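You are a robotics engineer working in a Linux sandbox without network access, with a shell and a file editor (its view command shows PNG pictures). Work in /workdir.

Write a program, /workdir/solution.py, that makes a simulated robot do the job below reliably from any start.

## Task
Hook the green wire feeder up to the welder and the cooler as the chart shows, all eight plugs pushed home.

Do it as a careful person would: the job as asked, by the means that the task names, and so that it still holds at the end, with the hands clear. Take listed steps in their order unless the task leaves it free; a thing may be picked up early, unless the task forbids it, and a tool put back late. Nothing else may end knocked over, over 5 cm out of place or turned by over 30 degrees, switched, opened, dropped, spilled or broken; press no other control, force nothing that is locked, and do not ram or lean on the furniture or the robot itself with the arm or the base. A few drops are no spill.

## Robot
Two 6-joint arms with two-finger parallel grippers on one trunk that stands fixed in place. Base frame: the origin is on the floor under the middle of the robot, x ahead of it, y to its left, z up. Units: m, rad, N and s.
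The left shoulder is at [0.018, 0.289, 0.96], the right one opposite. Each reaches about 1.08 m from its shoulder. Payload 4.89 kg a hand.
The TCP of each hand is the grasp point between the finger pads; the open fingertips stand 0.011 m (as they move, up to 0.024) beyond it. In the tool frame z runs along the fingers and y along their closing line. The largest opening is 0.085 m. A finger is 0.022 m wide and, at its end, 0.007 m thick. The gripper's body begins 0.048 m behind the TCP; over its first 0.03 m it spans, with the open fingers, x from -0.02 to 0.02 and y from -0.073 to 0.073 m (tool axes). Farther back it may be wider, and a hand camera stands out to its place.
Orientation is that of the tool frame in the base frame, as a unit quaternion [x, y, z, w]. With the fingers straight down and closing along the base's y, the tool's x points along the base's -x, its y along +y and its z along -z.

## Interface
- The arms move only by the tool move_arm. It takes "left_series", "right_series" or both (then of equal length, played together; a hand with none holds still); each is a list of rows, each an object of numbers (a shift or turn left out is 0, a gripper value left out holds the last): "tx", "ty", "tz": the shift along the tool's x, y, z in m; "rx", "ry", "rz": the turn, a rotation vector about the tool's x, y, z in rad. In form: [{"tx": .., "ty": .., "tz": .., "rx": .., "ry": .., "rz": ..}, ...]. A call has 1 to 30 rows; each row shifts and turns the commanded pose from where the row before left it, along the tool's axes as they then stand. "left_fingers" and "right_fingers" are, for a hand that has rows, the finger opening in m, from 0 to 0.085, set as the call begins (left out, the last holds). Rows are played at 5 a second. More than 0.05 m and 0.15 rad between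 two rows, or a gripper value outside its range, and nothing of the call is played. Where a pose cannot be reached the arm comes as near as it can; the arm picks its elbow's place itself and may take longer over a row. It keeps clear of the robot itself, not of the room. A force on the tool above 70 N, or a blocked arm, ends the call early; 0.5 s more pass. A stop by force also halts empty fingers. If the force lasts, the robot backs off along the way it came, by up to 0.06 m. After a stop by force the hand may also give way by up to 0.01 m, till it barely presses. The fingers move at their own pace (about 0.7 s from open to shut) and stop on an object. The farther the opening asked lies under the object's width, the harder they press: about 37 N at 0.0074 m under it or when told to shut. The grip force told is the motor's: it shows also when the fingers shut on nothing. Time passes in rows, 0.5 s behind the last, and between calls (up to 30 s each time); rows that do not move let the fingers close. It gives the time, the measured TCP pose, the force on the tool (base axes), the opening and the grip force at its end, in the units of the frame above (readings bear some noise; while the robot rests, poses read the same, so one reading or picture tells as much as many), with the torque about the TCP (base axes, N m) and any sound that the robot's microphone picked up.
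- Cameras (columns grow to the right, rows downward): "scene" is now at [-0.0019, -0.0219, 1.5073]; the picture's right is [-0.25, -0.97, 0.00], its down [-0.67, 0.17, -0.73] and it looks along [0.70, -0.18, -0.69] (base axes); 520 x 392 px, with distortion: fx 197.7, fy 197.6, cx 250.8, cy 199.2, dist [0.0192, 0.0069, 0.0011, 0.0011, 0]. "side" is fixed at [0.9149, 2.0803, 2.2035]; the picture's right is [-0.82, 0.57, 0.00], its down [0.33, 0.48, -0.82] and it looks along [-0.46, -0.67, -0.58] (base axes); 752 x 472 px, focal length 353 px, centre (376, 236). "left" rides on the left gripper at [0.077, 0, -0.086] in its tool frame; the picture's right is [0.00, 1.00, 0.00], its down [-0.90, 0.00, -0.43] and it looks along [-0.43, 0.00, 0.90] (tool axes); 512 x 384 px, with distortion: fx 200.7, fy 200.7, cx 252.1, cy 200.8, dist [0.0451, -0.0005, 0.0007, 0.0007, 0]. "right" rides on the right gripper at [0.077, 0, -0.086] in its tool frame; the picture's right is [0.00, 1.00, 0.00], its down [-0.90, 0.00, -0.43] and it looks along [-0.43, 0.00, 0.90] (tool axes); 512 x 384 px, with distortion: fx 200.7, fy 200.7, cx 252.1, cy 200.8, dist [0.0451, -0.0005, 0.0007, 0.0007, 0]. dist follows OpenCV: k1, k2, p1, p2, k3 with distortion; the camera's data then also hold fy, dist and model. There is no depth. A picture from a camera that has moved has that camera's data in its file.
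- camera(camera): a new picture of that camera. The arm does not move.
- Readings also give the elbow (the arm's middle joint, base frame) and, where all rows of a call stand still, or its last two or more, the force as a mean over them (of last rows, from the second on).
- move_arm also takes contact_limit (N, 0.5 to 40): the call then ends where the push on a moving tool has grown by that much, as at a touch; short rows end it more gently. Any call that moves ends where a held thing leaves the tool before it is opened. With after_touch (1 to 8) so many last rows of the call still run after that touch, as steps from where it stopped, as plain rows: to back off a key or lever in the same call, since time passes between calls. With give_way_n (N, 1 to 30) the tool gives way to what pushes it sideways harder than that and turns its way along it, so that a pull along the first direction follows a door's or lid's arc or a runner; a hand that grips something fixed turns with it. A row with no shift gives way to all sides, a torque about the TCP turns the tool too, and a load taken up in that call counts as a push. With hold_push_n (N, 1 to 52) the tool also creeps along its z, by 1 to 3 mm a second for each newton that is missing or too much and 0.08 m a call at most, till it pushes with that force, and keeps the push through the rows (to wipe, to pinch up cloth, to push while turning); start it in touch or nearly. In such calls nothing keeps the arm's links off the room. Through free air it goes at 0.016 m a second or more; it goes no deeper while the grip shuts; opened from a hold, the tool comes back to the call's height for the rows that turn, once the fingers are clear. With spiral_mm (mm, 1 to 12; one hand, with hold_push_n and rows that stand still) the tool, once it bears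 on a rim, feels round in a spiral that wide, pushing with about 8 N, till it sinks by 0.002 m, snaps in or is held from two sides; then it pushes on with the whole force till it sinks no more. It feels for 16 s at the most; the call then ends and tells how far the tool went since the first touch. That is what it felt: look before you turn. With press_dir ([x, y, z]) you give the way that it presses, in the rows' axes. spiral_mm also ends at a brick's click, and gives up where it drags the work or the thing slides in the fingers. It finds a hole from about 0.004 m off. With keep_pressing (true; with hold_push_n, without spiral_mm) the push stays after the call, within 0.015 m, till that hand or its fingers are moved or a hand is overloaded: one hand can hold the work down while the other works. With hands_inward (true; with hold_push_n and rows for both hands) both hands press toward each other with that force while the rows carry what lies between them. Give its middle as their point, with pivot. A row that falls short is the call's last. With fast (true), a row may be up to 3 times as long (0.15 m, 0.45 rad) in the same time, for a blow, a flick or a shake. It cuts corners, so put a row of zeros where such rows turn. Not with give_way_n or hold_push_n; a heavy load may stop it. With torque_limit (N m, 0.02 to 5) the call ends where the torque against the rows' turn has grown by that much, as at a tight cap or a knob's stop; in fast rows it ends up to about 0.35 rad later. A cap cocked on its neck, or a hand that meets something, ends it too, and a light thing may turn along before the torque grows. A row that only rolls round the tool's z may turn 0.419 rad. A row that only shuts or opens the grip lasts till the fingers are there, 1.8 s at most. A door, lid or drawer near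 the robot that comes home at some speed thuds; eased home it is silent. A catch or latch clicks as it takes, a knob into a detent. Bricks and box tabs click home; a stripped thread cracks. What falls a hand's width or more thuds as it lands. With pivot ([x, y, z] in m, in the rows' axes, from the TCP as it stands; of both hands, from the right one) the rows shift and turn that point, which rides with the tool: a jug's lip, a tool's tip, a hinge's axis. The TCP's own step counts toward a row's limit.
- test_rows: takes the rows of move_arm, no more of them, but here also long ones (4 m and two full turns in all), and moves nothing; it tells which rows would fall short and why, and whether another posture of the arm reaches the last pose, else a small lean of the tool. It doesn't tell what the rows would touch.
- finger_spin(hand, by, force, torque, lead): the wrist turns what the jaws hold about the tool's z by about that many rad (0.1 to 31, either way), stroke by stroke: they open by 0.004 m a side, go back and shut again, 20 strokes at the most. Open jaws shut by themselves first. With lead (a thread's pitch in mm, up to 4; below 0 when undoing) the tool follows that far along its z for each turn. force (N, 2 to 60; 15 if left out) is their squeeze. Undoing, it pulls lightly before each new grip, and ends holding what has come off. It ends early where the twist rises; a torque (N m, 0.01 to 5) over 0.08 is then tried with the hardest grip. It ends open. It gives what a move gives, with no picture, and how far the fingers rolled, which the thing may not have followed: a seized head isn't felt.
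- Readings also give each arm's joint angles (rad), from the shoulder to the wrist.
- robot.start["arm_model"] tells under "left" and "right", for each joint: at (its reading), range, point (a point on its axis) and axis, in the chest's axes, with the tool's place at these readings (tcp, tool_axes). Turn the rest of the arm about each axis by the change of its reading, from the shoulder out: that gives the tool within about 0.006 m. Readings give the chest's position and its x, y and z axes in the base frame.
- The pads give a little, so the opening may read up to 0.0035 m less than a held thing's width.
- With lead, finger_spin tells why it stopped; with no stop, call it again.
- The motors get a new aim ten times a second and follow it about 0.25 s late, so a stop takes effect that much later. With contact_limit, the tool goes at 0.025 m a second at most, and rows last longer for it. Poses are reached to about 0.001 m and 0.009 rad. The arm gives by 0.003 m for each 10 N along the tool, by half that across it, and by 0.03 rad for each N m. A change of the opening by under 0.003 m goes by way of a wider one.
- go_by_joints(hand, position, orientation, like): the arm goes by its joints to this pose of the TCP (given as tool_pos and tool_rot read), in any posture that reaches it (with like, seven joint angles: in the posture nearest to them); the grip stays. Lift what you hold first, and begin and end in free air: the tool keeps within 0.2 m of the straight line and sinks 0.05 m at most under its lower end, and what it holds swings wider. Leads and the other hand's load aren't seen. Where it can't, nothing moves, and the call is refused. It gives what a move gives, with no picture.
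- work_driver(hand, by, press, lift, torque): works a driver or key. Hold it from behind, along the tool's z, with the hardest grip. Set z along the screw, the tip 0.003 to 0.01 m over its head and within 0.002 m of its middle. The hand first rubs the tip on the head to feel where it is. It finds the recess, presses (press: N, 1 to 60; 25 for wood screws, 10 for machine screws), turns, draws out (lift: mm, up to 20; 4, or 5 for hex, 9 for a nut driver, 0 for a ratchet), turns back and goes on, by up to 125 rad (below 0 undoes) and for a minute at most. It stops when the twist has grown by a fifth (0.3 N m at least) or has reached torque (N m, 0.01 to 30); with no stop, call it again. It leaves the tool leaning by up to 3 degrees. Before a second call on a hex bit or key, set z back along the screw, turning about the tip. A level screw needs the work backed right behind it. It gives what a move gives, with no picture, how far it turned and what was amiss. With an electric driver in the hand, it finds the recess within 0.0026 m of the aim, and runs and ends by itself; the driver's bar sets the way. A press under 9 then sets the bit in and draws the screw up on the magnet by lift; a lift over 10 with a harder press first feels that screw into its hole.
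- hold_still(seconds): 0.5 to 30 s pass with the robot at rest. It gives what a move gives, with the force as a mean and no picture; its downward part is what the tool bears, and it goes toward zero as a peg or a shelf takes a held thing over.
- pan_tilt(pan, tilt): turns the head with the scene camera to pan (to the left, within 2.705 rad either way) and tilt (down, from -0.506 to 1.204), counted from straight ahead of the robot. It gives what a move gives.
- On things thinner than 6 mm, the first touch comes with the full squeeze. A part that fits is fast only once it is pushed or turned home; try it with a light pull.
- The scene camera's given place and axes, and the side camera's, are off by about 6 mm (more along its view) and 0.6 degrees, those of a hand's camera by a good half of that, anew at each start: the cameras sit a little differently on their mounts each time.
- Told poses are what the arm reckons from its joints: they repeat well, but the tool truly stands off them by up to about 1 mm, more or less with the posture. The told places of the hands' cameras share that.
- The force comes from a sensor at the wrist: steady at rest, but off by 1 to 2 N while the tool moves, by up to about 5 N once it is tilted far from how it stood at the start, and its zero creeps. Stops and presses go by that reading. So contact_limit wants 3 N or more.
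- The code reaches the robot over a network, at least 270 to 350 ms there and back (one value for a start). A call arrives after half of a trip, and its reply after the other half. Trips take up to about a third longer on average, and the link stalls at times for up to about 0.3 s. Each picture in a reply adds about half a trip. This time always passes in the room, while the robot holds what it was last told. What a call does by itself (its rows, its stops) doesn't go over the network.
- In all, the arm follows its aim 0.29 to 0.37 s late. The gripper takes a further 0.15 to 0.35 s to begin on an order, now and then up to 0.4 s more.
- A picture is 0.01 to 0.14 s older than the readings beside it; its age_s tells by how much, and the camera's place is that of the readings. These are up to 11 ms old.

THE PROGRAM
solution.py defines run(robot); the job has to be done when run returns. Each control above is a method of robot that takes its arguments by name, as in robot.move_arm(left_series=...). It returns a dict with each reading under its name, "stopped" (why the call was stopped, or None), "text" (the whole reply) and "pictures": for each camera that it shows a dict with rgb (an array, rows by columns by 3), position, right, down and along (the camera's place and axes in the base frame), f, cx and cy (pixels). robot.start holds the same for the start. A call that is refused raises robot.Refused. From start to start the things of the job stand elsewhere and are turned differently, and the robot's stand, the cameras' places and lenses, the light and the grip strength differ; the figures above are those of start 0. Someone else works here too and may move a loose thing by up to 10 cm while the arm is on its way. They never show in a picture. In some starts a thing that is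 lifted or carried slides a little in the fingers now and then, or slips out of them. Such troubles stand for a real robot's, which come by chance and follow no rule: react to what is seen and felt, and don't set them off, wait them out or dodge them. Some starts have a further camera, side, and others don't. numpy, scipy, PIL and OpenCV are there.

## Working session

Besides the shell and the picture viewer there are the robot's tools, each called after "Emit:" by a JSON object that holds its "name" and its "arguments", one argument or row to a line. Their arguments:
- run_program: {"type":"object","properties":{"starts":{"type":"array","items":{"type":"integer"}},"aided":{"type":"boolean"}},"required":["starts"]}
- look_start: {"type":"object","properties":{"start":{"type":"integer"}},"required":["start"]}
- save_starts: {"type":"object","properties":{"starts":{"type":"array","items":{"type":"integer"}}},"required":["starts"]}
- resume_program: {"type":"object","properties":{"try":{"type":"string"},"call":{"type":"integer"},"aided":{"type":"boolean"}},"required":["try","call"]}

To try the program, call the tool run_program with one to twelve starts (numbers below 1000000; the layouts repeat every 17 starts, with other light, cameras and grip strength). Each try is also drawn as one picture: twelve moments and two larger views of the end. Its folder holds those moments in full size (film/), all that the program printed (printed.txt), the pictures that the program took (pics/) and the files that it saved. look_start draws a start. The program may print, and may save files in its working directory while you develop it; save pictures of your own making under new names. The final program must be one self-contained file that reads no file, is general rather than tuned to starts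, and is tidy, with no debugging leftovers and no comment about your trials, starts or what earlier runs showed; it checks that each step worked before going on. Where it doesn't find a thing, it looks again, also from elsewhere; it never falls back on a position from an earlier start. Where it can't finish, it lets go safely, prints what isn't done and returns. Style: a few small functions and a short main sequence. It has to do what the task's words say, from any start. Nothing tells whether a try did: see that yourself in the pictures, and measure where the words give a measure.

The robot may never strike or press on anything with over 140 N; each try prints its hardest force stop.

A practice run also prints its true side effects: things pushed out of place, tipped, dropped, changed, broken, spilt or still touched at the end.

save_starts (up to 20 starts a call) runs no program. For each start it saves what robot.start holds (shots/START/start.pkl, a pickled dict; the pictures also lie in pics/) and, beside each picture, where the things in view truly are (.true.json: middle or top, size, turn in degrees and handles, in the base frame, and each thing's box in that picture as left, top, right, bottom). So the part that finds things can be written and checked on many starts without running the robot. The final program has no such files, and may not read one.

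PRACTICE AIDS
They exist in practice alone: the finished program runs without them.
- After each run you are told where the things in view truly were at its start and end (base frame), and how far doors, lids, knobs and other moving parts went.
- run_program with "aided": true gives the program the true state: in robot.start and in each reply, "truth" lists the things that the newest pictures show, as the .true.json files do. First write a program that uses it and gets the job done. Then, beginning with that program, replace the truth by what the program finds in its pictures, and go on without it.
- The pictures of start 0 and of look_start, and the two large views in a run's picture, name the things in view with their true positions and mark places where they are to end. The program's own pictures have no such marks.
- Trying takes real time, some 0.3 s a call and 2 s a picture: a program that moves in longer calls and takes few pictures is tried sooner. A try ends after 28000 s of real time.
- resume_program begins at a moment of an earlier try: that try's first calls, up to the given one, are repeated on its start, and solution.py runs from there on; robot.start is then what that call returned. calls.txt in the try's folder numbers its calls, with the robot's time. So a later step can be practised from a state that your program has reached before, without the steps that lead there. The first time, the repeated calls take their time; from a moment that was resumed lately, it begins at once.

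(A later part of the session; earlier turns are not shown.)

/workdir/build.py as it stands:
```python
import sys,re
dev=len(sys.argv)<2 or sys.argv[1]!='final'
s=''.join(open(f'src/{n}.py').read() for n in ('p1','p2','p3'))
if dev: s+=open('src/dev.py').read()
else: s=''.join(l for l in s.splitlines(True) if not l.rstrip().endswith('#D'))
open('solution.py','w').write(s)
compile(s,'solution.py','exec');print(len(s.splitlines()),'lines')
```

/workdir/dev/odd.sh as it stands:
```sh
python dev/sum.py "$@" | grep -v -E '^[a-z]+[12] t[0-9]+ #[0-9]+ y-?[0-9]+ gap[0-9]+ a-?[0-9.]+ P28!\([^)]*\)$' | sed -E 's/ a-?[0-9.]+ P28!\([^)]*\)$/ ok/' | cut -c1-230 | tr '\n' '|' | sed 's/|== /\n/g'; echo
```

Emit:
{"name": "run_program", "arguments": {
  "starts": [137,139,140,148,151,145],
  "aided": true
}}

```text
start 137: the program ran to its end; ended at 602 s after 266 calls; force stops 0; side effects: none; picture: runs/030_start137/film.png
truly, at the start (base frame, m): black power lead middle [0.677, -0.288, 0.747]; black plug middle [0.776, -0.247, 0.752], turned -102.0 degrees; black plug middle [0.752, -0.365, 0.752], turned -101.0 degrees; yellow control lead middle [0.613, -0.285, 0.74]; yellow plug middle [0.735, -0.154, 0.749], turned -89.0 degrees; yellow plug middle [0.741, -0.41, 0.749], turned -89.0 degrees; blue hose middle [0.661, -0.029, 0.745]; blue plug middle [0.75, 0.03, 0.748], turned -91.0 degrees; blue plug middle [0.749, -0.09, 0.748], turned -91.0 degrees; red hose middle [0.698, 0.056, 0.748]; red plug middle [0.797, 0.214, 0.748], turned -73.0 degrees; red plug middle [0.844, -0.046, 0.748], turned -80.0 degrees
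truly, at the end (base frame, m): black power lead middle [0.778, -0.262, 0.795]; black plug middle [0.869, -0.208, 0.802], turned -94.0 degrees; black plug middle [0.864, -0.326, 0.801], turned -91.0 degrees; yellow control lead middle [0.744, -0.258, 0.772]; yellow plug middle [0.87, -0.139, 0.801], turned -93.0 degrees; yellow plug middle [0.859, -0.392, 0.801], turned -92.0 degrees; blue hose middle [0.78, 0.045, 0.797]; blue plug middle [0.86, 0.108, 0.802], turned -84.0 degrees; blue plug middle [0.879, -0.006, 0.801], turned -90.0 degrees; red hose middle [0.736, 0.041, 0.785]; red plug middle [0.851, 0.172, 0.801], turned -83.0 degrees; red plug middle [0.876, -0.072, 0.801], turned -91.0 degrees
All eight plugs are home.

start 139: the program ran to its end; ended at 687 s after 306 calls; force stops 0; side effects: none; picture: runs/030_start139/film.png
truly, at the start (base frame, m): black power lead middle [0.722, -0.385, 0.747]; black plug middle [0.792, -0.304, 0.752], turned -75.0 degrees; black plug middle [0.823, -0.42, 0.752], turned -75.0 degrees; yellow control lead middle [0.652, -0.383, 0.744]; yellow plug middle [0.744, -0.228, 0.749], turned -77.0 degrees; yellow plug middle [0.803, -0.481, 0.749], turned -77.0 degrees; blue hose middle [0.725, 0.007, 0.745]; blue plug middle [0.788, 0.094, 0.748], turned -70.0 degrees; blue plug middle [0.829, -0.019, 0.748], turned -70.0 degrees; red hose middle [0.687, 0.044, 0.745]; red plug middle [0.816, 0.166, 0.748], turned -91.0 degrees; red plug middle [0.81, -0.084, 0.748], turned -91.0 degrees
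truly, at the end (base frame, m): black power lead middle [0.801, -0.306, 0.794]; black plug middle [0.872, -0.256, 0.802], turned -93.0 degrees; black plug middle [0.908, -0.356, 0.802], turned -98.0 degrees; yellow control lead middle [0.759, -0.298, 0.766]; yellow plug middle [0.868, -0.188, 0.802], turned -89.0 degrees; yellow plug middle [0.893, -0.419, 0.802], turned -101.0 degrees; blue hose middle [0.801, -0.008, 0.796]; blue plug middle [0.909, 0.045, 0.802], turned -75.0 degrees; blue plug middle [0.872, -0.055, 0.802], turned -87.0 degrees; red hose middle [0.75, -0.018, 0.785]; red plug middle [0.888, 0.106, 0.802], turned -73.0 degrees; red plug middle [0.872, -0.119, 0.801], turned -89.0 degrees
All eight plugs are home.

start 140: the program ran to its end; ended at 616 s after 278 calls; force stops 0; side effects: none; picture: runs/030_start140/film.png
truly, at the start (base frame, m): black power lead middle [0.702, -0.453, 0.747]; black plug middle [0.781, -0.38, 0.752], turned -82.0 degrees; black plug middle [0.799, -0.499, 0.752], turned -81.0 degrees; yellow control lead middle [0.619, -0.457, 0.742]; yellow plug middle [0.727, -0.313, 0.749], turned -83.0 degrees; yellow plug middle [0.76, -0.569, 0.749], turned -83.0 degrees; blue hose middle [0.725, -0.038, 0.745]; blue plug middle [0.831, -0.029, 0.748], turned -119.0 degrees; blue plug middle [0.773, -0.134, 0.748], turned -119.0 degrees; red hose middle [0.677, -0.084, 0.745]; red plug middle [0.81, 0.034, 0.748], turned -93.0 degrees; red plug middle [0.796, -0.216, 0.748], turned -93.0 degrees
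truly, at the end (base frame, m): black power lead middle [0.784, -0.415, 0.795]; black plug middle [0.872, -0.357, 0.802], turned -91.0 degrees; black plug middle [0.873, -0.471, 0.801], turned -87.0 degrees; yellow control lead middle [0.75, -0.413, 0.773]; yellow plug middle [0.87, -0.287, 0.801], turned -90.0 degrees; yellow plug middle [0.874, -0.537, 0.802], turned -87.0 degrees; blue hose middle [0.793, -0.091, 0.797]; blue plug middle [0.892, -0.029, 0.802], turned -84.0 degrees; blue plug middle [0.872, -0.153, 0.801], turned -89.0 degrees; red hose middle [0.752, -0.097, 0.785]; red plug middle [0.884, 0.035, 0.801], turned -83.0 degrees; red plug middle [0.872, -0.219, 0.801], turned -90.0 degrees
All eight plugs are home.

start 148: the program ran to its end; ended at 573 s after 270 calls; force stops 0; side effects: none; picture: runs/030_start148/film.png
truly, at the start (base frame, m): black power lead middle [0.724, -0.46, 0.747]; black plug middle [0.775, -0.366, 0.752], turned -63.0 degrees; black plug middle [0.831, -0.472, 0.752], turned -62.0 degrees; yellow control lead middle [0.68, -0.441, 0.744]; yellow plug middle [0.804, -0.309, 0.749], turned -89.0 degrees; yellow plug middle [0.808, -0.569, 0.749], turned -89.0 degrees; blue hose middle [0.685, -0.017, 0.745]; blue plug middle [0.775, 0.041, 0.748], turned -91.0 degrees; blue plug middle [0.773, -0.079, 0.748], turned -91.0 degrees; red hose middle [0.666, 0.033, 0.745]; red plug middle [0.832, 0.096, 0.748], turned -114.0 degrees; red plug middle [0.731, -0.133, 0.748], turned -114.0 degrees
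truly, at the end (base frame, m): black power lead middle [0.805, -0.363, 0.794]; black plug middle [0.872, -0.306, 0.802], turned -92.0 degrees; black plug middle [0.916, -0.41, 0.802], turned -92.0 degrees; yellow control lead middle [0.764, -0.357, 0.773]; yellow plug middle [0.869, -0.237, 0.802], turned -90.0 degrees; yellow plug middle [0.908, -0.475, 0.802], turned -94.0 degrees; blue hose middle [0.793, -0.046, 0.797]; blue plug middle [0.892, 0.02, 0.801], turned -80.0 degrees; blue plug middle [0.871, -0.104, 0.802], turned -89.0 degrees; red hose middle [0.749, -0.051, 0.786]; red plug middle [0.879, 0.084, 0.801], turned -79.0 degrees; red plug middle [0.872, -0.169, 0.801], turned -90.0 degrees
All eight plugs are home.

start 151: the program ran to its end; ended at 666 s after 299 calls; force stops 0; side effects: none; picture: runs/030_start151/film.png
truly, at the start (base frame, m): black power lead middle [0.714, -0.336, 0.75]; black plug middle [0.8, -0.272, 0.752], turned -88.0 degrees; black plug middle [0.804, -0.394, 0.753], turned -88.0 degrees; yellow control lead middle [0.682, -0.234, 0.744]; yellow plug middle [0.794, -0.093, 0.749], turned -84.0 degrees; yellow plug middle [0.82, -0.351, 0.749], turned -85.0 degrees; blue hose middle [0.729, 0.077, 0.745]; blue plug middle [0.812, 0.144, 0.748], turned -85.0 degrees; blue plug middle [0.822, 0.024, 0.748], turned -85.0 degrees; red hose middle [0.684, 0.091, 0.745]; red plug middle [0.821, 0.204, 0.748], turned -95.0 degrees; red plug middle [0.799, -0.045, 0.748], turned -95.0 degrees
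truly, at the end (base frame, m): black power lead middle [0.801, -0.264, 0.796]; black plug middle [0.871, -0.206, 0.801], turned -92.0 degrees; black plug middle [0.909, -0.306, 0.802], turned -88.0 degrees; yellow control lead middle [0.763, -0.257, 0.774]; yellow plug middle [0.87, -0.137, 0.802], turned -90.0 degrees; yellow plug middle [0.905, -0.37, 0.802], turned -91.0 degrees; blue hose middle [0.787, 0.043, 0.796]; blue plug middle [0.882, 0.101, 0.801], turned -81.0 degrees; blue plug middle [0.871, -0.004, 0.802], turned -87.0 degrees; red hose middle [0.741, 0.037, 0.784]; red plug middle [0.868, 0.165, 0.801], turned -79.0 degrees; red plug middle [0.872, -0.069, 0.802], turned -90.0 degrees
All eight plugs are home.

start 145: the program ran to its end; ended at 696 s after 302 calls; force stops 0; side effects: none; picture: runs/030_start145/film.png
truly, at the start (base frame, m): black power lead middle [0.692, -0.471, 0.747]; black plug middle [0.775, -0.403, 0.752], turned -85.0 degrees; black plug middle [0.786, -0.523, 0.752], turned -85.0 degrees; yellow control lead middle [0.692, -0.462, 0.744]; yellow plug middle [0.807, -0.32, 0.749], turned -81.0 degrees; yellow plug middle [0.831, -0.578, 0.749], turned -88.0 degrees; blue hose middle [0.763, -0.029, 0.745]; blue plug middle [0.867, -0.006, 0.748], turned -112.0 degrees; blue plug middle [0.822, -0.118, 0.748], turned -112.0 degrees; red hose middle [0.644, -0.125, 0.745]; red plug middle [0.713, 0.038, 0.748], turned -67.0 degrees; red plug middle [0.809, -0.192, 0.748], turned -67.0 degrees
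truly, at the end (base frame, m): black power lead middle [0.795, -0.419, 0.795]; black plug middle [0.886, -0.361, 0.802], turned -89.0 degrees; black plug middle [0.881, -0.476, 0.801], turned -88.0 degrees; yellow control lead middle [0.755, -0.415, 0.778]; yellow plug middle [0.88, -0.292, 0.801], turned -87.0 degrees; yellow plug middle [0.88, -0.542, 0.801], turned -89.0 degrees; blue hose middle [0.808, -0.091, 0.796]; blue plug middle [0.914, -0.034, 0.801], turned -89.0 degrees; blue plug middle [0.875, -0.157, 0.802], turned -89.0 degrees; red hose middle [0.772, -0.095, 0.785]; red plug middle [0.912, 0.032, 0.802], turned -89.0 degrees; red plug middle [0.878, -0.224, 0.801], turned -87.0 degrees
All eight plugs are home.
```

```bash
cd /workdir && bash dev/odd.sh 030 | sed -E 's/[a-z]+[12] t[0-9]+ #[0-9]+ y-?[0-9]+ gap[0-9]+ FORCEDMISS/FM/g'; python build.py final && grep -n "log(\|dev_\|#D\|truth\|open(" solution.py; sed -n '/^def obstacles/,/^# ---.*gripping/p;/^def best_grip/,/^def holds(/p;/^def free_place/,/^def under_loop/p;/^def move_aside/,/^def next_end/p;/^def run/,$p' solution.py; awk 'length>120' solution.py
```

```text
== runs/030_start137| joined True False outer first|FM|FM|blue2 t227 #100 y-0 gap17 GRIP22.9 ok|FM|FM|black2 t409 #180 y-3 gap25 SLIDE0.5 ok
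runs/030_start139|blue2 t47 ROOM red #26 y-1 gap17 GRIP33.6 DROP0.0|blue2 t82 #41 y20 gap17 GRIP33.5 ok|red2 t187 #85 y-8 gap17 DROP0.5 THUD <#91   ['heard: thud']>|FM|FM|FM|yellow2 t497 ROOM red #218 y13 gap19 FORCEDMISS|yellow2 t534 ROOM red #234 y2 gap19 ok
runs/030_start140|blue2 t45 #26 y-28 gap17 GRIP19.4 FORCEDMISS|blue2 t86 #42 y2 gap17 GRIP19.2 SLIDE1.0 FORCEDMISS|blue2 t131 #60 y-4 gap17 GRIP19.9 FORCEDMISS|black1 t231 #102 y-28 gap23 SLIDE0.0 FORCEDMISS|blue2 t430 #194 y7 gap17 GRIP19.7 ok|blue1 t473 lift 4.1 True #214 y-4 p-12 gap16 ok
runs/030_start145|blue2 t47 #26 y-21 gap17 GRIP24.7 FORCEDMISS|blue2 t89 #42 y4 gap17 GRIP24.3 ok|FM|FM|FM|red1 t355 #150 y31 gap17 a0.5 P28!(5,-0.4) joined False False|yellow2 t501 #216 y11 gap20 DROP0.5 THUD <#222   ['heard: thud']>|yellow1 t574 #251 y-4 gap19 SLIDE1.0 a0.2 P28-(-5,-1.4) PR0-(-4,-1.2) PR-5-(-1,-5.6) PR-5-(6,-12.6) PR10-(19,-3.0)
runs/030_start148|blue2 t45 #26 y-1 gap17 GRIP43.4 SLIDE0.0 ok|blue1 t94 #48 y11 gap15 DROP0.5 THUD <#54   ['heard: thud']>|blue1 t128 lift 17.1 True lost|black2 t297 ROOM yellow #139 y-1 gap19|FM|FM|yellow2 t478 #226 y4 gap19 a1.0 P28!(1,-0.5) pull 7.2 gave 1.2
runs/030_start151|blue2 t48 #26 y4 gap17 GRIP40.4 ok|blue1 t93 #48 y12 gap16 DROP0.0 THUD <#54   ['heard: thud']>|blue1 t135 #63 y16 gap16 SLIDE1.0 FORCEDMISS|blue1 t178 nogrip|black1 t257 #113 y-16 gap24 a-1.0 P28-(-3,1.4) PR0-(-3,1.7) PR-5!(2,-1.1)|FM|FM|FM|
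990 lines
def obstacles(shop, views, plug):
    """Points on whatever lies or hangs around a plug, and how little each of them gives way."""
    frame = Rotation.from_euler("z", plug.yaw)
    local = grid(np.arange(-0.09, 0.03, 0.003), np.arange(-0.072, 0.073, 0.003), np.arange(0.004, 0.085, 0.003))
    points = frame.apply(local.reshape(-1, 3)) + [*plug.middle[:2], shop.bench]
    offsets = frame.inv().apply(points - plug.middle)
    above = (abs(offsets[:, 1]) < LEADS[plug.colour].radius + 0.004) & (offsets[:, 2] < 0.035)
    itself = above | np.array([plug.in_line(view, points) for view in views])
    depth = np.max([depth_in(panel, points, 0.03) for panel in shop.panels.values()], 0)
    on_dark = depth > -0.005 - 1.3 * (points[:, 2] - shop.bench)
    soft = [other.surface() for other in shop.other_plugs(plug) if other.colour == "black"]
    for colour in LEADS:
        values = np.array([view.at(colour, points) for view in views])
        unsure = itself & (colour == plug.colour) | on_dark & (colour == "black")
        soft.append(points[(np.sum((values > 0.6) & ~unsure, 0) >= 2) & ~np.any(values < 0.6, 0)])
    if not shop.open_ends("black"):
        soft += [shop.loop("black") + offset for offset in 0.005 * np.r_[np.eye(3), -np.eye(3)]]
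    hard = [np.empty((0, 3))] + [shop.seat(*end).surface() for end in shop.home]
    return np.vstack(soft), np.vstack(hard)


# ---------------------------------------------------------------- gripping
def best_grip(shop, views, plug, goal):
    """Of the grips near the plain one, that with the least risk; None if each would meet a machine."""
    soft, hard = obstacles(shop, views, plug)
    choices = []
    for lean, along, twist, left, right in product((0.42, 0.34, 0.52, 0.62, 0.72), (0.0, 0.006, -0.008, -0.014),
                                                   (0.0, 0.22, -0.22), *[(0.01, 0.004, 0.0015)] * 2):
        grip = make_grip(plug, shop.bench, lean + plug.pitch, along, twist, left, right)
        if left + right > (0.012 if twist else 0.007) and grip.bite > 0.007 and clearance(shop, grip) > -0.005:
            fuss = (3 * abs(lean - 0.42) + 3 * abs(twist) + 50 * (abs(along) + 0.02 - left - right)
                    + 200 * max(0, 0.013 - grip.bite) + 1000 * abs(twist) * max(0, -along))
            choices.append((grip_risk(shop, grip, goal, soft, hard) + fuss, grip))
    return min(choices, key=lambda choice: choice[0])[1] if choices else None


def close_fit(shop, views, plug):
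    """The plug's pose by the last, close view, and the share of its outline that fits there.

    A plug that rolls between two views seems to hover, so that is believed only of a good fit or after a miss.
    """
    plug, share = fit_plug(views, plug)
    lift = plug.middle[2] - shop.bench - LEADS[plug.colour].radius
    hovers = lift > 0.004 or (abs(plug.pitch) > 0.14 and lift > 0.0015)
    if not (hovers and (share > 0.85 or shop.misses[plug.colour] % 2)):
        sight = plug.middle - views[-1].position
        plug = Plug(plug.colour, plug.middle - sight * lift / sight[2] + MIDDLE * heading(plug.yaw), plug.yaw)
    return fit_plug(views[-1:], plug, level=True)


def holds(arm, colour):
def free_place(shop, plug, machine):
    """The plug as it would lie on the nearest free place in front of its socket."""
    seat = shop.seat(plug.colour, machine)
    outward = shop.panels[machine].leftward * np.sign(seat.middle[1] - shop.loop(plug.colour)[:, 1].mean())
    down = (LEADS[plug.colour].radius - SOCKET_HEIGHT) * UP
    places = [replace(seat, shoulder=seat.behind(back) + out * outward + down)
              for back in np.arange(0.05, 0.18, 0.02) for out in (0.0, 0.025, 0.05)]
    free = [place for place in places
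            if all(np.linalg.norm(place.middle - p.middle) > 0.045 for p in shop.other_plugs(plug))]
    return min(free, key=lambda place: np.linalg.norm(place.middle - plug.middle), default=plug)


def plug_in(shop, views, plug, machine):
    """Take a plug and put it in its socket, or else back on the bench; tells whether it is home."""
    seat = shop.seat(plug.colour, machine)
    arm = shop.arm_for((plug.middle[1] + seat.middle[1]) / 2)
    taken = pick(shop, arm, views, plug, seat)
    if taken:
        grip, plug = taken
        before = replace(seat, shoulder=seat.behind(LEADS[plug.colour].pin + RUN_UP))
        if carry(arm, grip, plug, before, seat.shoulder[2] + 0.025) and push_home(arm, grip, seat):
            shop.home.add((plug.colour, machine))
            let_go(arm, grip.opening + 0.008)
            return True
        awkward = grip.bite < 0.016
        lay_down(arm, grip, free_place(shop, plug, machine) if awkward else plug)
    return False


def under_loop(shop, colour, plug):
def move_aside(shop, views, plug):
    """Lay a plug on a free place; tells whether it was moved."""
    goal = free_place(shop, plug, shop.nearest_end(plug))
    if np.linalg.norm(goal.middle - plug.middle) < 0.015:
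        return False
    arm = shop.arm_for((plug.middle[1] + goal.middle[1]) / 2)
    taken = pick(shop, arm, views, plug, goal)
    if taken:
        carry(arm, *taken, goal, shop.bench + 0.045)
        lay_down(arm, taken[0], goal)
    return True


def next_end(shop, colour, partner):
def run(robot):
    shop = Shop(robot)
    try:
        if survey(shop):
            hook_up(shop)
    except robot.Refused as refusal:
        print("A move was refused:", refusal)
        let_go(shop.busy, 0.04)
    shop.busy.park()
    undone = [f"{colour} plug at the {machine}" for colour in LEADS for machine in shop.open_ends(colour)]
    print("Not done: " + ", ".join(undone) if undone else "All eight plugs are home.")
```

```bash
cd /workdir && python - <<'E'
p='src/p3.py';s=open(p).read()
old='"""Points on whatever lies or hangs around a plug, and how little each of them gives way."""'
assert old in s
s=s.replace(old,'"""Points around a plug: on leads and loose plugs, which give way, and on plugs that are home, which do not."""')
open(p,'w').write(s)
E
python build.py final && awk 'length>120' solution.py; cp solution.py final_v2.py; md5sum solution.py; grep -n "#" solution.py | cut -c1-140
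```

```text
990 lines
b5c6a5b30c99d459bd454a04c4dd2165  solution.py
21:# ---------------------------------------------------------------- the shape of things
23:# The hand camera's place and axes (right, down, along) in the tool frame.
26:# Edges of one half of the open gripper (palm, knuckle, pad) in the tool frame.
36:# A plug is measured from its shoulder, which meets the panel when it is home.
37:# Each lead runs from the feeder to a machine; the short inner loop of a pair comes first.
44:# Each machine's sockets from left to right, their spacing and its half width.
51:# The bench's colour in a neutral light, and by how many pixels each colour's map spreads past an edge.
68:# ---------------------------------------------------------------- pictures
209:# ---------------------------------------------------------------- machines
303:# ---------------------------------------------------------------- plugs
455:# ---------------------------------------------------------------- the arms
576:# ---------------------------------------------------------------- looking
657:# ---------------------------------------------------------------- gripping
836:# ---------------------------------------------------------------- the job
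```

Emit:
{"name": "run_program", "arguments": {
  "starts": [306,307,308,309,310,311,312,313,314],
  "aided": false
}}

```text
start 306: the program ran to its end; ended at 439 s after 202 calls; force stops 0; side effects: none; picture: runs/031_start306/film.png
truly, at the start (base frame, m): black power lead middle [0.675, -0.314, 0.747]; black plug middle [0.758, -0.246, 0.752], turned -85.0 degrees; black plug middle [0.768, -0.366, 0.752], turned -85.0 degrees; yellow control lead middle [0.678, -0.352, 0.744]; yellow plug middle [0.758, -0.189, 0.749], turned -72.0 degrees; yellow plug middle [0.838, -0.436, 0.749], turned -72.0 degrees; blue hose middle [0.688, 0.086, 0.745]; blue plug middle [0.774, 0.149, 0.748], turned -88.0 degrees; blue plug middle [0.778, 0.029, 0.748], turned -88.0 degrees; red hose middle [0.655, 0.047, 0.745]; red plug middle [0.752, 0.196, 0.748], turned -78.0 degrees; red plug middle [0.804, -0.048, 0.748], turned -78.0 degrees
truly, at the end (base frame, m): black power lead middle [0.8, -0.265, 0.794]; black plug middle [0.872, -0.206, 0.802], turned -91.0 degrees; black plug middle [0.905, -0.321, 0.801], turned -95.0 degrees; yellow control lead middle [0.758, -0.258, 0.774]; yellow plug middle [0.87, -0.137, 0.802], turned -90.0 degrees; yellow plug middle [0.895, -0.385, 0.802], turned -97.0 degrees; blue hose middle [0.796, 0.062, 0.796]; blue plug middle [0.897, 0.118, 0.801], turned -91.0 degrees; blue plug middle [0.872, -0.003, 0.802], turned -91.0 degrees; red hose middle [0.759, 0.059, 0.785]; red plug middle [0.897, 0.184, 0.801], turned -90.0 degrees; red plug middle [0.872, -0.069, 0.802], turned -90.0 degrees
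All eight plugs are home.

start 307: the program ran to its end; ended at 445 s after 200 calls; force stops 0; side effects: none; picture: runs/031_start307/film.png
truly, at the start (base frame, m): black power lead middle [0.677, -0.288, 0.747]; black plug middle [0.776, -0.247, 0.752], turned -102.0 degrees; black plug middle [0.752, -0.365, 0.752], turned -101.0 degrees; yellow control lead middle [0.613, -0.285, 0.74]; yellow plug middle [0.735, -0.154, 0.749], turned -89.0 degrees; yellow plug middle [0.741, -0.41, 0.749], turned -89.0 degrees; blue hose middle [0.661, -0.029, 0.745]; blue plug middle [0.75, 0.03, 0.748], turned -91.0 degrees; blue plug middle [0.749, -0.09, 0.748], turned -91.0 degrees; red hose middle [0.698, 0.056, 0.748]; red plug middle [0.797, 0.214, 0.748], turned -73.0 degrees; red plug middle [0.844, -0.046, 0.748], turned -80.0 degrees
truly, at the end (base frame, m): black power lead middle [0.778, -0.262, 0.796]; black plug middle [0.869, -0.208, 0.802], turned -94.0 degrees; black plug middle [0.864, -0.326, 0.801], turned -92.0 degrees; yellow control lead middle [0.743, -0.259, 0.774]; yellow plug middle [0.87, -0.139, 0.801], turned -93.0 degrees; yellow plug middle [0.859, -0.392, 0.802], turned -92.0 degrees; blue hose middle [0.78, 0.044, 0.797]; blue plug middle [0.861, 0.107, 0.802], turned -84.0 degrees; blue plug middle [0.879, -0.006, 0.801], turned -91.0 degrees; red hose middle [0.736, 0.042, 0.785]; red plug middle [0.851, 0.172, 0.801], turned -83.0 degrees; red plug middle [0.876, -0.072, 0.801], turned -92.0 degrees
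All eight plugs are home.

start 308: the program ran to its end; ended at 488 s after 219 calls; force stops 0; side effects: none; picture: runs/031_start308/film.png
truly, at the start (base frame, m): black power lead middle [0.697, -0.366, 0.747]; black plug middle [0.779, -0.297, 0.752], turned -84.0 degrees; black plug middle [0.792, -0.417, 0.752], turned -84.0 degrees; yellow control lead middle [0.677, -0.381, 0.744]; yellow plug middle [0.783, -0.234, 0.749], turned -82.0 degrees; yellow plug middle [0.819, -0.492, 0.749], turned -82.0 degrees; blue hose middle [0.694, 0.057, 0.745]; blue plug middle [0.795, 0.091, 0.748], turned -106.0 degrees; blue plug middle [0.763, -0.025, 0.748], turned -106.0 degrees; red hose middle [0.643, 0.051, 0.745]; red plug middle [0.779, 0.166, 0.748], turned -94.0 degrees; red plug middle [0.76, -0.083, 0.748], turned -94.0 degrees
truly, at the end (base frame, m): black power lead middle [0.781, -0.317, 0.796]; black plug middle [0.872, -0.257, 0.802], turned -90.0 degrees; black plug middle [0.866, -0.379, 0.802], turned -88.0 degrees; yellow control lead middle [0.745, -0.317, 0.776]; yellow plug middle [0.87, -0.187, 0.802], turned -90.0 degrees; yellow plug middle [0.866, -0.445, 0.802], turned -88.0 degrees; blue hose middle [0.779, -0.003, 0.798]; blue plug middle [0.864, 0.063, 0.801], turned -83.0 degrees; blue plug middle [0.872, -0.054, 0.802], turned -88.0 degrees; red hose middle [0.736, -0.006, 0.786]; red plug middle [0.854, 0.128, 0.801], turned -82.0 degrees; red plug middle [0.872, -0.119, 0.802], turned -90.0 degrees
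All eight plugs are home.

start 309: the program ran to its end; ended at 473 s after 219 calls; force stops 0; side effects: none; picture: runs/031_start309/film.png
truly, at the start (base frame, m): black power lead middle [0.722, -0.385, 0.747]; black plug middle [0.792, -0.304, 0.752], turned -75.0 degrees; black plug middle [0.823, -0.42, 0.752], turned -75.0 degrees; yellow control lead middle [0.652, -0.383, 0.744]; yellow plug middle [0.744, -0.228, 0.749], turned -77.0 degrees; yellow plug middle [0.803, -0.481, 0.749], turned -77.0 degrees; blue hose middle [0.725, 0.007, 0.745]; blue plug middle [0.788, 0.094, 0.748], turned -70.0 degrees; blue plug middle [0.829, -0.019, 0.748], turned -70.0 degrees; red hose middle [0.687, 0.044, 0.745]; red plug middle [0.816, 0.166, 0.748], turned -91.0 degrees; red plug middle [0.81, -0.084, 0.748], turned -91.0 degrees
truly, at the end (base frame, m): black power lead middle [0.801, -0.305, 0.794]; black plug middle [0.872, -0.256, 0.802], turned -92.0 degrees; black plug middle [0.908, -0.356, 0.801], turned -98.0 degrees; yellow control lead middle [0.756, -0.296, 0.771]; yellow plug middle [0.87, -0.187, 0.801], turned -90.0 degrees; yellow plug middle [0.893, -0.419, 0.801], turned -102.0 degrees; blue hose middle [0.801, -0.009, 0.796]; blue plug middle [0.909, 0.044, 0.801], turned -75.0 degrees; blue plug middle [0.871, -0.055, 0.802], turned -87.0 degrees; red hose middle [0.751, -0.021, 0.782]; red plug middle [0.888, 0.106, 0.801], turned -72.0 degrees; red plug middle [0.872, -0.12, 0.801], turned -88.0 degrees
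All eight plugs are home.

start 310: the program ran to its end; ended at 430 s after 196 calls; force stops 0; side effects: none; picture: runs/031_start310/film.png
truly, at the start (base frame, m): black power lead middle [0.702, -0.453, 0.747]; black plug middle [0.781, -0.38, 0.752], turned -82.0 degrees; black plug middle [0.799, -0.499, 0.752], turned -81.0 degrees; yellow control lead middle [0.619, -0.457, 0.742]; yellow plug middle [0.727, -0.313, 0.749], turned -83.0 degrees; yellow plug middle [0.76, -0.569, 0.749], turned -83.0 degrees; blue hose middle [0.725, -0.038, 0.745]; blue plug middle [0.831, -0.029, 0.748], turned -119.0 degrees; blue plug middle [0.773, -0.134, 0.748], turned -119.0 degrees; red hose middle [0.677, -0.084, 0.745]; red plug middle [0.81, 0.034, 0.748], turned -93.0 degrees; red plug middle [0.796, -0.216, 0.748], turned -93.0 degrees
truly, at the end (base frame, m): black power lead middle [0.784, -0.414, 0.794]; black plug middle [0.872, -0.356, 0.802], turned -91.0 degrees; black plug middle [0.873, -0.471, 0.801], turned -87.0 degrees; yellow control lead middle [0.75, -0.413, 0.772]; yellow plug middle [0.87, -0.287, 0.801], turned -90.0 degrees; yellow plug middle [0.874, -0.538, 0.802], turned -87.0 degrees; blue hose middle [0.793, -0.092, 0.797]; blue plug middle [0.892, -0.029, 0.801], turned -85.0 degrees; blue plug middle [0.872, -0.153, 0.802], turned -89.0 degrees; red hose middle [0.752, -0.096, 0.786]; red plug middle [0.884, 0.036, 0.801], turned -84.0 degrees; red plug middle [0.872, -0.219, 0.802], turned -90.0 degrees
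All eight plugs are home.

start 311: the program ran to its end; ended at 409 s after 196 calls; force stops 0; side effects: none; picture: runs/031_start311/film.png
truly, at the start (base frame, m): black power lead middle [0.687, -0.47, 0.747]; black plug middle [0.762, -0.395, 0.752], turned -79.0 degrees; black plug middle [0.785, -0.513, 0.752], turned -79.0 degrees; yellow control lead middle [0.659, -0.48, 0.744]; yellow plug middle [0.749, -0.323, 0.749], turned -76.0 degrees; yellow plug middle [0.813, -0.575, 0.749], turned -76.0 degrees; blue hose middle [0.745, -0.081, 0.745]; blue plug middle [0.84, -0.03, 0.748], turned -96.0 degrees; blue plug middle [0.827, -0.15, 0.748], turned -96.0 degrees; red hose middle [0.663, -0.113, 0.745]; red plug middle [0.774, 0.027, 0.748], turned -83.0 degrees; red plug middle [0.804, -0.222, 0.748], turned -83.0 degrees
truly, at the end (base frame, m): black power lead middle [0.78, -0.404, 0.795]; black plug middle [0.872, -0.356, 0.802], turned -92.0 degrees; black plug middle [0.869, -0.458, 0.801], turned -89.0 degrees; yellow control lead middle [0.742, -0.403, 0.774]; yellow plug middle [0.87, -0.287, 0.802], turned -90.0 degrees; yellow plug middle [0.865, -0.523, 0.801], turned -91.0 degrees; blue hose middle [0.786, -0.095, 0.797]; blue plug middle [0.879, -0.036, 0.801], turned -89.0 degrees; blue plug middle [0.872, -0.154, 0.802], turned -89.0 degrees; red hose middle [0.748, -0.096, 0.786]; red plug middle [0.877, 0.03, 0.801], turned -88.0 degrees; red plug middle [0.872, -0.219, 0.801], turned -90.0 degrees
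All eight plugs are home.

start 312: the program ran to its end; ended at 478 s after 215 calls; force stops 0; side effects: none; picture: runs/031_start312/film.png
truly, at the start (base frame, m): black power lead middle [0.724, -0.436, 0.747]; black plug middle [0.797, -0.357, 0.752], turned -77.0 degrees; black plug middle [0.824, -0.475, 0.752], turned -77.0 degrees; yellow control lead middle [0.672, -0.439, 0.744]; yellow plug middle [0.78, -0.294, 0.749], turned -83.0 degrees; yellow plug middle [0.813, -0.552, 0.749], turned -83.0 degrees; blue hose middle [0.66, -0.041, 0.745]; blue plug middle [0.742, 0.028, 0.748], turned -84.0 degrees; blue plug middle [0.755, -0.091, 0.748], turned -84.0 degrees; red hose middle [0.629, -0.053, 0.744]; red plug middle [0.754, 0.073, 0.748], turned -89.0 degrees; red plug middle [0.757, -0.176, 0.748], turned -89.0 degrees
truly, at the end (base frame, m): black power lead middle [0.79, -0.358, 0.794]; black plug middle [0.865, -0.3, 0.802], turned -93.0 degrees; black plug middle [0.892, -0.415, 0.801], turned -92.0 degrees; yellow control lead middle [0.752, -0.353, 0.774]; yellow plug middle [0.865, -0.231, 0.801], turned -93.0 degrees; yellow plug middle [0.886, -0.48, 0.802], turned -93.0 degrees; blue hose middle [0.781, -0.041, 0.798]; blue plug middle [0.867, 0.016, 0.801], turned -92.0 degrees; blue plug middle [0.874, -0.098, 0.802], turned -91.0 degrees; red hose middle [0.743, -0.038, 0.785]; red plug middle [0.868, 0.082, 0.801], turned -91.0 degrees; red plug middle [0.871, -0.163, 0.801], turned -92.0 degrees
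All eight plugs are home.

start 313: the program ran to its end; ended at 467 s after 205 calls; force stops 0; side effects: none; picture: runs/031_start313/film.png
truly, at the start (base frame, m): black power lead middle [0.707, -0.37, 0.747]; black plug middle [0.774, -0.286, 0.752], turned -73.0 degrees; black plug middle [0.81, -0.4, 0.752], turned -72.0 degrees; yellow control lead middle [0.643, -0.359, 0.744]; yellow plug middle [0.773, -0.233, 0.749], turned -92.0 degrees; yellow plug middle [0.764, -0.493, 0.749], turned -92.0 degrees; blue hose middle [0.693, 0.027, 0.745]; blue plug middle [0.769, 0.102, 0.748], turned -80.0 degrees; blue plug middle [0.79, -0.016, 0.748], turned -80.0 degrees; red hose middle [0.677, 0.062, 0.745]; red plug middle [0.822, 0.164, 0.748], turned -100.0 degrees; red plug middle [0.781, -0.083, 0.748], turned -99.0 degrees
truly, at the end (base frame, m): black power lead middle [0.799, -0.295, 0.794]; black plug middle [0.882, -0.246, 0.802], turned -94.0 degrees; black plug middle [0.895, -0.355, 0.801], turned -99.0 degrees; yellow control lead middle [0.755, -0.287, 0.772]; yellow plug middle [0.881, -0.178, 0.802], turned -92.0 degrees; yellow plug middle [0.879, -0.419, 0.802], turned -101.0 degrees; blue hose middle [0.797, 0.01, 0.797]; blue plug middle [0.886, 0.068, 0.801], turned -88.0 degrees; blue plug middle [0.887, -0.045, 0.802], turned -90.0 degrees; red hose middle [0.756, 0.008, 0.784]; red plug middle [0.882, 0.133, 0.801], turned -87.0 degrees; red plug middle [0.885, -0.11, 0.801], turned -91.0 degrees
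All eight plugs are home.

start 314: the program ran to its end; ended at 482 s after 219 calls; force stops 0; side effects: none; picture: runs/031_start314/film.png
truly, at the start (base frame, m): black power lead middle [0.716, -0.425, 0.747]; black plug middle [0.754, -0.325, 0.752], turned -55.0 degrees; black plug middle [0.823, -0.423, 0.752], turned -55.0 degrees; yellow control lead middle [0.684, -0.347, 0.744]; yellow plug middle [0.822, -0.23, 0.749], turned -96.0 degrees; yellow plug middle [0.796, -0.489, 0.749], turned -96.0 degrees; blue hose middle [0.707, 0.049, 0.745]; blue plug middle [0.801, 0.1, 0.748], turned -96.0 degrees; blue plug middle [0.789, -0.02, 0.748], turned -96.0 degrees; red hose middle [0.651, 0.052, 0.745]; red plug middle [0.8, 0.149, 0.748], turned -102.0 degrees; red plug middle [0.75, -0.096, 0.748], turned -102.0 degrees
truly, at the end (base frame, m): black power lead middle [0.792, -0.304, 0.795]; black plug middle [0.872, -0.256, 0.802], turned -93.0 degrees; black plug middle [0.891, -0.357, 0.802], turned -95.0 degrees; yellow control lead middle [0.749, -0.298, 0.771]; yellow plug middle [0.87, -0.187, 0.802], turned -90.0 degrees; yellow plug middle [0.88, -0.421, 0.802], turned -98.0 degrees; blue hose middle [0.792, 0.003, 0.796]; blue plug middle [0.89, 0.059, 0.801], turned -89.0 degrees; blue plug middle [0.872, -0.054, 0.802], turned -89.0 degrees; red hose middle [0.752, 0.002, 0.784]; red plug middle [0.887, 0.124, 0.801], turned -88.0 degrees; red plug middle [0.872, -0.119, 0.801], turned -90.0 degrees
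All eight plugs are home.
```

Emit:
{"name": "run_program", "arguments": {
  "starts": [315,316,317,318,319,320,321,322],
  "aided": false
}}

```text
start 315: the program ran to its end; ended at 425 s after 196 calls; force stops 0; side effects: none; picture: runs/032_start315/film.png
truly, at the start (base frame, m): black power lead middle [0.692, -0.471, 0.747]; black plug middle [0.775, -0.403, 0.752], turned -85.0 degrees; black plug middle [0.786, -0.523, 0.752], turned -85.0 degrees; yellow control lead middle [0.692, -0.462, 0.744]; yellow plug middle [0.807, -0.32, 0.749], turned -81.0 degrees; yellow plug middle [0.831, -0.578, 0.749], turned -88.0 degrees; blue hose middle [0.763, -0.029, 0.745]; blue plug middle [0.867, -0.006, 0.748], turned -112.0 degrees; blue plug middle [0.822, -0.118, 0.748], turned -112.0 degrees; red hose middle [0.644, -0.125, 0.745]; red plug middle [0.713, 0.038, 0.748], turned -67.0 degrees; red plug middle [0.809, -0.192, 0.748], turned -67.0 degrees
truly, at the end (base frame, m): black power lead middle [0.794, -0.419, 0.793]; black plug middle [0.886, -0.361, 0.802], turned -89.0 degrees; black plug middle [0.881, -0.476, 0.801], turned -88.0 degrees; yellow control lead middle [0.756, -0.42, 0.777]; yellow plug middle [0.88, -0.292, 0.802], turned -87.0 degrees; yellow plug middle [0.88, -0.541, 0.802], turned -89.0 degrees; blue hose middle [0.808, -0.091, 0.796]; blue plug middle [0.914, -0.034, 0.801], turned -89.0 degrees; blue plug middle [0.875, -0.157, 0.802], turned -89.0 degrees; red hose middle [0.771, -0.096, 0.786]; red plug middle [0.912, 0.032, 0.801], turned -89.0 degrees; red plug middle [0.878, -0.224, 0.801], turned -87.0 degrees
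All eight plugs are home.

start 316: the program ran to its end; ended at 422 s after 196 calls; force stops 0; side effects: none; picture: runs/032_start316/film.png
truly, at the start (base frame, m): black power lead middle [0.716, -0.399, 0.747]; black plug middle [0.82, -0.377, 0.752], turned -112.0 degrees; black plug middle [0.775, -0.488, 0.752], turned -112.0 degrees; yellow control lead middle [0.634, -0.479, 0.744]; yellow plug middle [0.725, -0.323, 0.749], turned -76.0 degrees; yellow plug middle [0.787, -0.576, 0.749], turned -76.0 degrees; blue hose middle [0.706, -0.079, 0.745]; blue plug middle [0.781, -0.002, 0.748], turned -79.0 degrees; blue plug middle [0.805, -0.12, 0.748], turned -78.0 degrees; red hose middle [0.653, -0.039, 0.745]; red plug middle [0.8, 0.061, 0.748], turned -100.0 degrees; red plug middle [0.754, -0.185, 0.748], turned -100.0 degrees
truly, at the end (base frame, m): black power lead middle [0.791, -0.409, 0.795]; black plug middle [0.872, -0.356, 0.802], turned -92.0 degrees; black plug middle [0.889, -0.463, 0.801], turned -92.0 degrees; yellow control lead middle [0.751, -0.405, 0.772]; yellow plug middle [0.87, -0.287, 0.801], turned -90.0 degrees; yellow plug middle [0.881, -0.528, 0.802], turned -94.0 degrees; blue hose middle [0.781, -0.092, 0.798]; blue plug middle [0.867, -0.031, 0.801], turned -92.0 degrees; blue plug middle [0.872, -0.153, 0.802], turned -90.0 degrees; red hose middle [0.746, -0.091, 0.786]; red plug middle [0.869, 0.035, 0.801], turned -92.0 degrees; red plug middle [0.872, -0.219, 0.801], turned -90.0 degrees
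All eight plugs are home.

start 317: the program ran to its end; ended at 495 s after 219 calls; force stops 0; side effects: none; picture: runs/032_start317/film.png
truly, at the start (base frame, m): black power lead middle [0.726, -0.385, 0.747]; black plug middle [0.8, -0.308, 0.752], turned -78.0 degrees; black plug middle [0.825, -0.425, 0.752], turned -78.0 degrees; yellow control lead middle [0.658, -0.32, 0.744]; yellow plug middle [0.819, -0.238, 0.749], turned -109.0 degrees; yellow plug middle [0.734, -0.484, 0.749], turned -109.0 degrees; blue hose middle [0.734, 0.009, 0.745]; blue plug middle [0.822, 0.069, 0.748], turned -90.0 degrees; blue plug middle [0.822, -0.051, 0.748], turned -90.0 degrees; red hose middle [0.627, 0.045, 0.744]; red plug middle [0.766, 0.155, 0.748], turned -96.0 degrees; red plug middle [0.739, -0.093, 0.748], turned -96.0 degrees
truly, at the end (base frame, m): black power lead middle [0.793, -0.314, 0.794]; black plug middle [0.872, -0.256, 0.802], turned -91.0 degrees; black plug middle [0.892, -0.368, 0.801], turned -90.0 degrees; yellow control lead middle [0.755, -0.31, 0.772]; yellow plug middle [0.87, -0.187, 0.801], turned -90.0 degrees; yellow plug middle [0.888, -0.434, 0.801], turned -92.0 degrees; blue hose middle [0.779, 0.011, 0.798]; blue plug middle [0.86, 0.076, 0.801], turned -92.0 degrees; blue plug middle [0.872, -0.052, 0.802], turned -91.0 degrees; red hose middle [0.745, 0.012, 0.785]; red plug middle [0.864, 0.142, 0.801], turned -93.0 degrees; red plug middle [0.872, -0.119, 0.801], turned -90.0 degrees
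All eight plugs are home.

start 318: the program ran to its end; ended at 467 s after 215 calls; force stops 0; side effects: none; picture: runs/032_start318/film.png
truly, at the start (base frame, m): black power lead middle [0.724, -0.46, 0.747]; black plug middle [0.775, -0.366, 0.752], turned -63.0 degrees; black plug middle [0.831, -0.472, 0.752], turned -62.0 degrees; yellow control lead middle [0.68, -0.441, 0.744]; yellow plug middle [0.804, -0.309, 0.749], turned -89.0 degrees; yellow plug middle [0.808, -0.569, 0.749], turned -89.0 degrees; blue hose middle [0.685, -0.017, 0.745]; blue plug middle [0.775, 0.041, 0.748], turned -91.0 degrees; blue plug middle [0.773, -0.079, 0.748], turned -91.0 degrees; red hose middle [0.666, 0.033, 0.745]; red plug middle [0.832, 0.096, 0.748], turned -114.0 degrees; red plug middle [0.731, -0.133, 0.748], turned -114.0 degrees
truly, at the end (base frame, m): black power lead middle [0.805, -0.363, 0.794]; black plug middle [0.872, -0.306, 0.802], turned -92.0 degrees; black plug middle [0.916, -0.41, 0.801], turned -92.0 degrees; yellow control lead middle [0.764, -0.357, 0.772]; yellow plug middle [0.87, -0.237, 0.801], turned -90.0 degrees; yellow plug middle [0.908, -0.475, 0.802], turned -95.0 degrees; blue hose middle [0.793, -0.045, 0.796]; blue plug middle [0.892, 0.02, 0.801], turned -80.0 degrees; blue plug middle [0.872, -0.104, 0.802], turned -89.0 degrees; red hose middle [0.749, -0.051, 0.783]; red plug middle [0.879, 0.084, 0.801], turned -79.0 degrees; red plug middle [0.872, -0.169, 0.801], turned -90.0 degrees
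All eight plugs are home.

start 319: the program ran to its end; ended at 493 s after 219 calls; force stops 0; side effects: none; picture: runs/032_start319/film.png
truly, at the start (base frame, m): black power lead middle [0.702, -0.361, 0.747]; black plug middle [0.788, -0.298, 0.752], turned -88.0 degrees; black plug middle [0.792, -0.418, 0.752], turned -88.0 degrees; yellow control lead middle [0.694, -0.379, 0.744]; yellow plug middle [0.823, -0.251, 0.749], turned -91.0 degrees; yellow plug middle [0.817, -0.511, 0.749], turned -91.0 degrees; blue hose middle [0.697, 0.032, 0.745]; blue plug middle [0.775, 0.105, 0.748], turned -81.0 degrees; blue plug middle [0.793, -0.014, 0.748], turned -81.0 degrees; red hose middle [0.655, 0.062, 0.745]; red plug middle [0.802, 0.162, 0.748], turned -101.0 degrees; red plug middle [0.756, -0.084, 0.748], turned -100.0 degrees
truly, at the end (base frame, m): black power lead middle [0.783, -0.311, 0.794]; black plug middle [0.872, -0.256, 0.802], turned -92.0 degrees; black plug middle [0.872, -0.369, 0.801], turned -89.0 degrees; yellow control lead middle [0.746, -0.31, 0.773]; yellow plug middle [0.87, -0.187, 0.801], turned -91.0 degrees; yellow plug middle [0.869, -0.435, 0.801], turned -90.0 degrees; blue hose middle [0.798, 0.001, 0.796]; blue plug middle [0.902, 0.06, 0.801], turned -80.0 degrees; blue plug middle [0.872, -0.054, 0.802], turned -88.0 degrees; red hose middle [0.752, -0.007, 0.783]; red plug middle [0.888, 0.123, 0.801], turned -78.0 degrees; red plug middle [0.872, -0.119, 0.801], turned -89.0 degrees
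All eight plugs are home.

start 320: the program ran to its end; ended at 495 s after 226 calls; force stops 0; side effects: none; picture: runs/032_start320/film.png
truly, at the start (base frame, m): black power lead middle [0.666, -0.474, 0.747]; black plug middle [0.721, -0.382, 0.752], turned -65.0 degrees; black plug middle [0.772, -0.491, 0.752], turned -65.0 degrees; yellow control lead middle [0.663, -0.444, 0.744]; yellow plug middle [0.821, -0.355, 0.749], turned -107.0 degrees; yellow plug middle [0.746, -0.604, 0.749], turned -107.0 degrees; blue hose middle [0.697, -0.166, 0.745]; blue plug middle [0.789, -0.111, 0.748], turned -93.0 degrees; blue plug middle [0.783, -0.231, 0.748], turned -93.0 degrees; red hose middle [0.642, -0.181, 0.745]; red plug middle [0.755, -0.044, 0.748], turned -84.0 degrees; red plug middle [0.781, -0.292, 0.748], turned -84.0 degrees
truly, at the end (base frame, m): black power lead middle [0.783, -0.405, 0.795]; black plug middle [0.869, -0.354, 0.802], turned -93.0 degrees; black plug middle [0.876, -0.459, 0.801], turned -90.0 degrees; yellow control lead middle [0.745, -0.402, 0.772]; yellow plug middle [0.867, -0.285, 0.801], turned -91.0 degrees; yellow plug middle [0.871, -0.524, 0.801], turned -92.0 degrees; blue hose middle [0.778, -0.097, 0.798]; blue plug middle [0.863, -0.04, 0.802], turned -91.0 degrees; blue plug middle [0.872, -0.152, 0.802], turned -90.0 degrees; red hose middle [0.74, -0.097, 0.784]; red plug middle [0.863, 0.026, 0.801], turned -90.0 degrees; red plug middle [0.871, -0.217, 0.801], turned -91.0 degrees
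All eight plugs are home.

start 321: the program ran to its end; ended at 494 s after 219 calls; force stops 0; side effects: none; picture: runs/032_start321/film.png
truly, at the start (base frame, m): black power lead middle [0.714, -0.336, 0.75]; black plug middle [0.8, -0.272, 0.752], turned -88.0 degrees; black plug middle [0.804, -0.394, 0.753], turned -88.0 degrees; yellow control lead middle [0.682, -0.234, 0.744]; yellow plug middle [0.794, -0.093, 0.749], turned -84.0 degrees; yellow plug middle [0.82, -0.351, 0.749], turned -85.0 degrees; blue hose middle [0.729, 0.077, 0.745]; blue plug middle [0.812, 0.144, 0.748], turned -85.0 degrees; blue plug middle [0.822, 0.024, 0.748], turned -85.0 degrees; red hose middle [0.684, 0.091, 0.745]; red plug middle [0.821, 0.204, 0.748], turned -95.0 degrees; red plug middle [0.799, -0.045, 0.748], turned -95.0 degrees
truly, at the end (base frame, m): black power lead middle [0.801, -0.264, 0.796]; black plug middle [0.872, -0.207, 0.801], turned -91.0 degrees; black plug middle [0.909, -0.306, 0.802], turned -88.0 degrees; yellow control lead middle [0.762, -0.256, 0.775]; yellow plug middle [0.87, -0.137, 0.802], turned -90.0 degrees; yellow plug middle [0.905, -0.37, 0.802], turned -91.0 degrees; blue hose middle [0.787, 0.043, 0.796]; blue plug middle [0.882, 0.101, 0.801], turned -81.0 degrees; blue plug middle [0.871, -0.005, 0.802], turned -87.0 degrees; red hose middle [0.741, 0.037, 0.783]; red plug middle [0.868, 0.165, 0.801], turned -80.0 degrees; red plug middle [0.872, -0.069, 0.801], turned -89.0 degrees
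All eight plugs are home.

start 322: the program ran to its end; ended at 445 s after 200 calls; force stops 0; side effects: none; picture: runs/032_start322/film.png
truly, at the start (base frame, m): black power lead middle [0.702, -0.418, 0.747]; black plug middle [0.773, -0.338, 0.752], turned -76.0 degrees; black plug middle [0.802, -0.455, 0.752], turned -76.0 degrees; yellow control lead middle [0.654, -0.381, 0.744]; yellow plug middle [0.773, -0.245, 0.749], turned -87.0 degrees; yellow plug middle [0.785, -0.505, 0.749], turned -87.0 degrees; blue hose middle [0.706, -0.036, 0.745]; blue plug middle [0.795, 0.023, 0.748], turned -91.0 degrees; blue plug middle [0.793, -0.098, 0.748], turned -91.0 degrees; red hose middle [0.681, -0.005, 0.745]; red plug middle [0.824, 0.101, 0.748], turned -98.0 degrees; red plug middle [0.79, -0.146, 0.748], turned -98.0 degrees
truly, at the end (base frame, m): black power lead middle [0.782, -0.366, 0.795]; black plug middle [0.878, -0.313, 0.802], turned -88.0 degrees; black plug middle [0.865, -0.424, 0.801], turned -90.0 degrees; yellow control lead middle [0.741, -0.367, 0.774]; yellow plug middle [0.871, -0.244, 0.802], turned -86.0 degrees; yellow plug middle [0.861, -0.489, 0.802], turned -91.0 degrees; blue hose middle [0.783, -0.046, 0.796]; blue plug middle [0.877, 0.019, 0.801], turned -89.0 degrees; blue plug middle [0.864, -0.11, 0.802], turned -88.0 degrees; red hose middle [0.748, -0.049, 0.787]; red plug middle [0.875, 0.085, 0.801], turned -88.0 degrees; red plug middle [0.868, -0.176, 0.801], turned -86.0 degrees
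All eight plugs are home.
```

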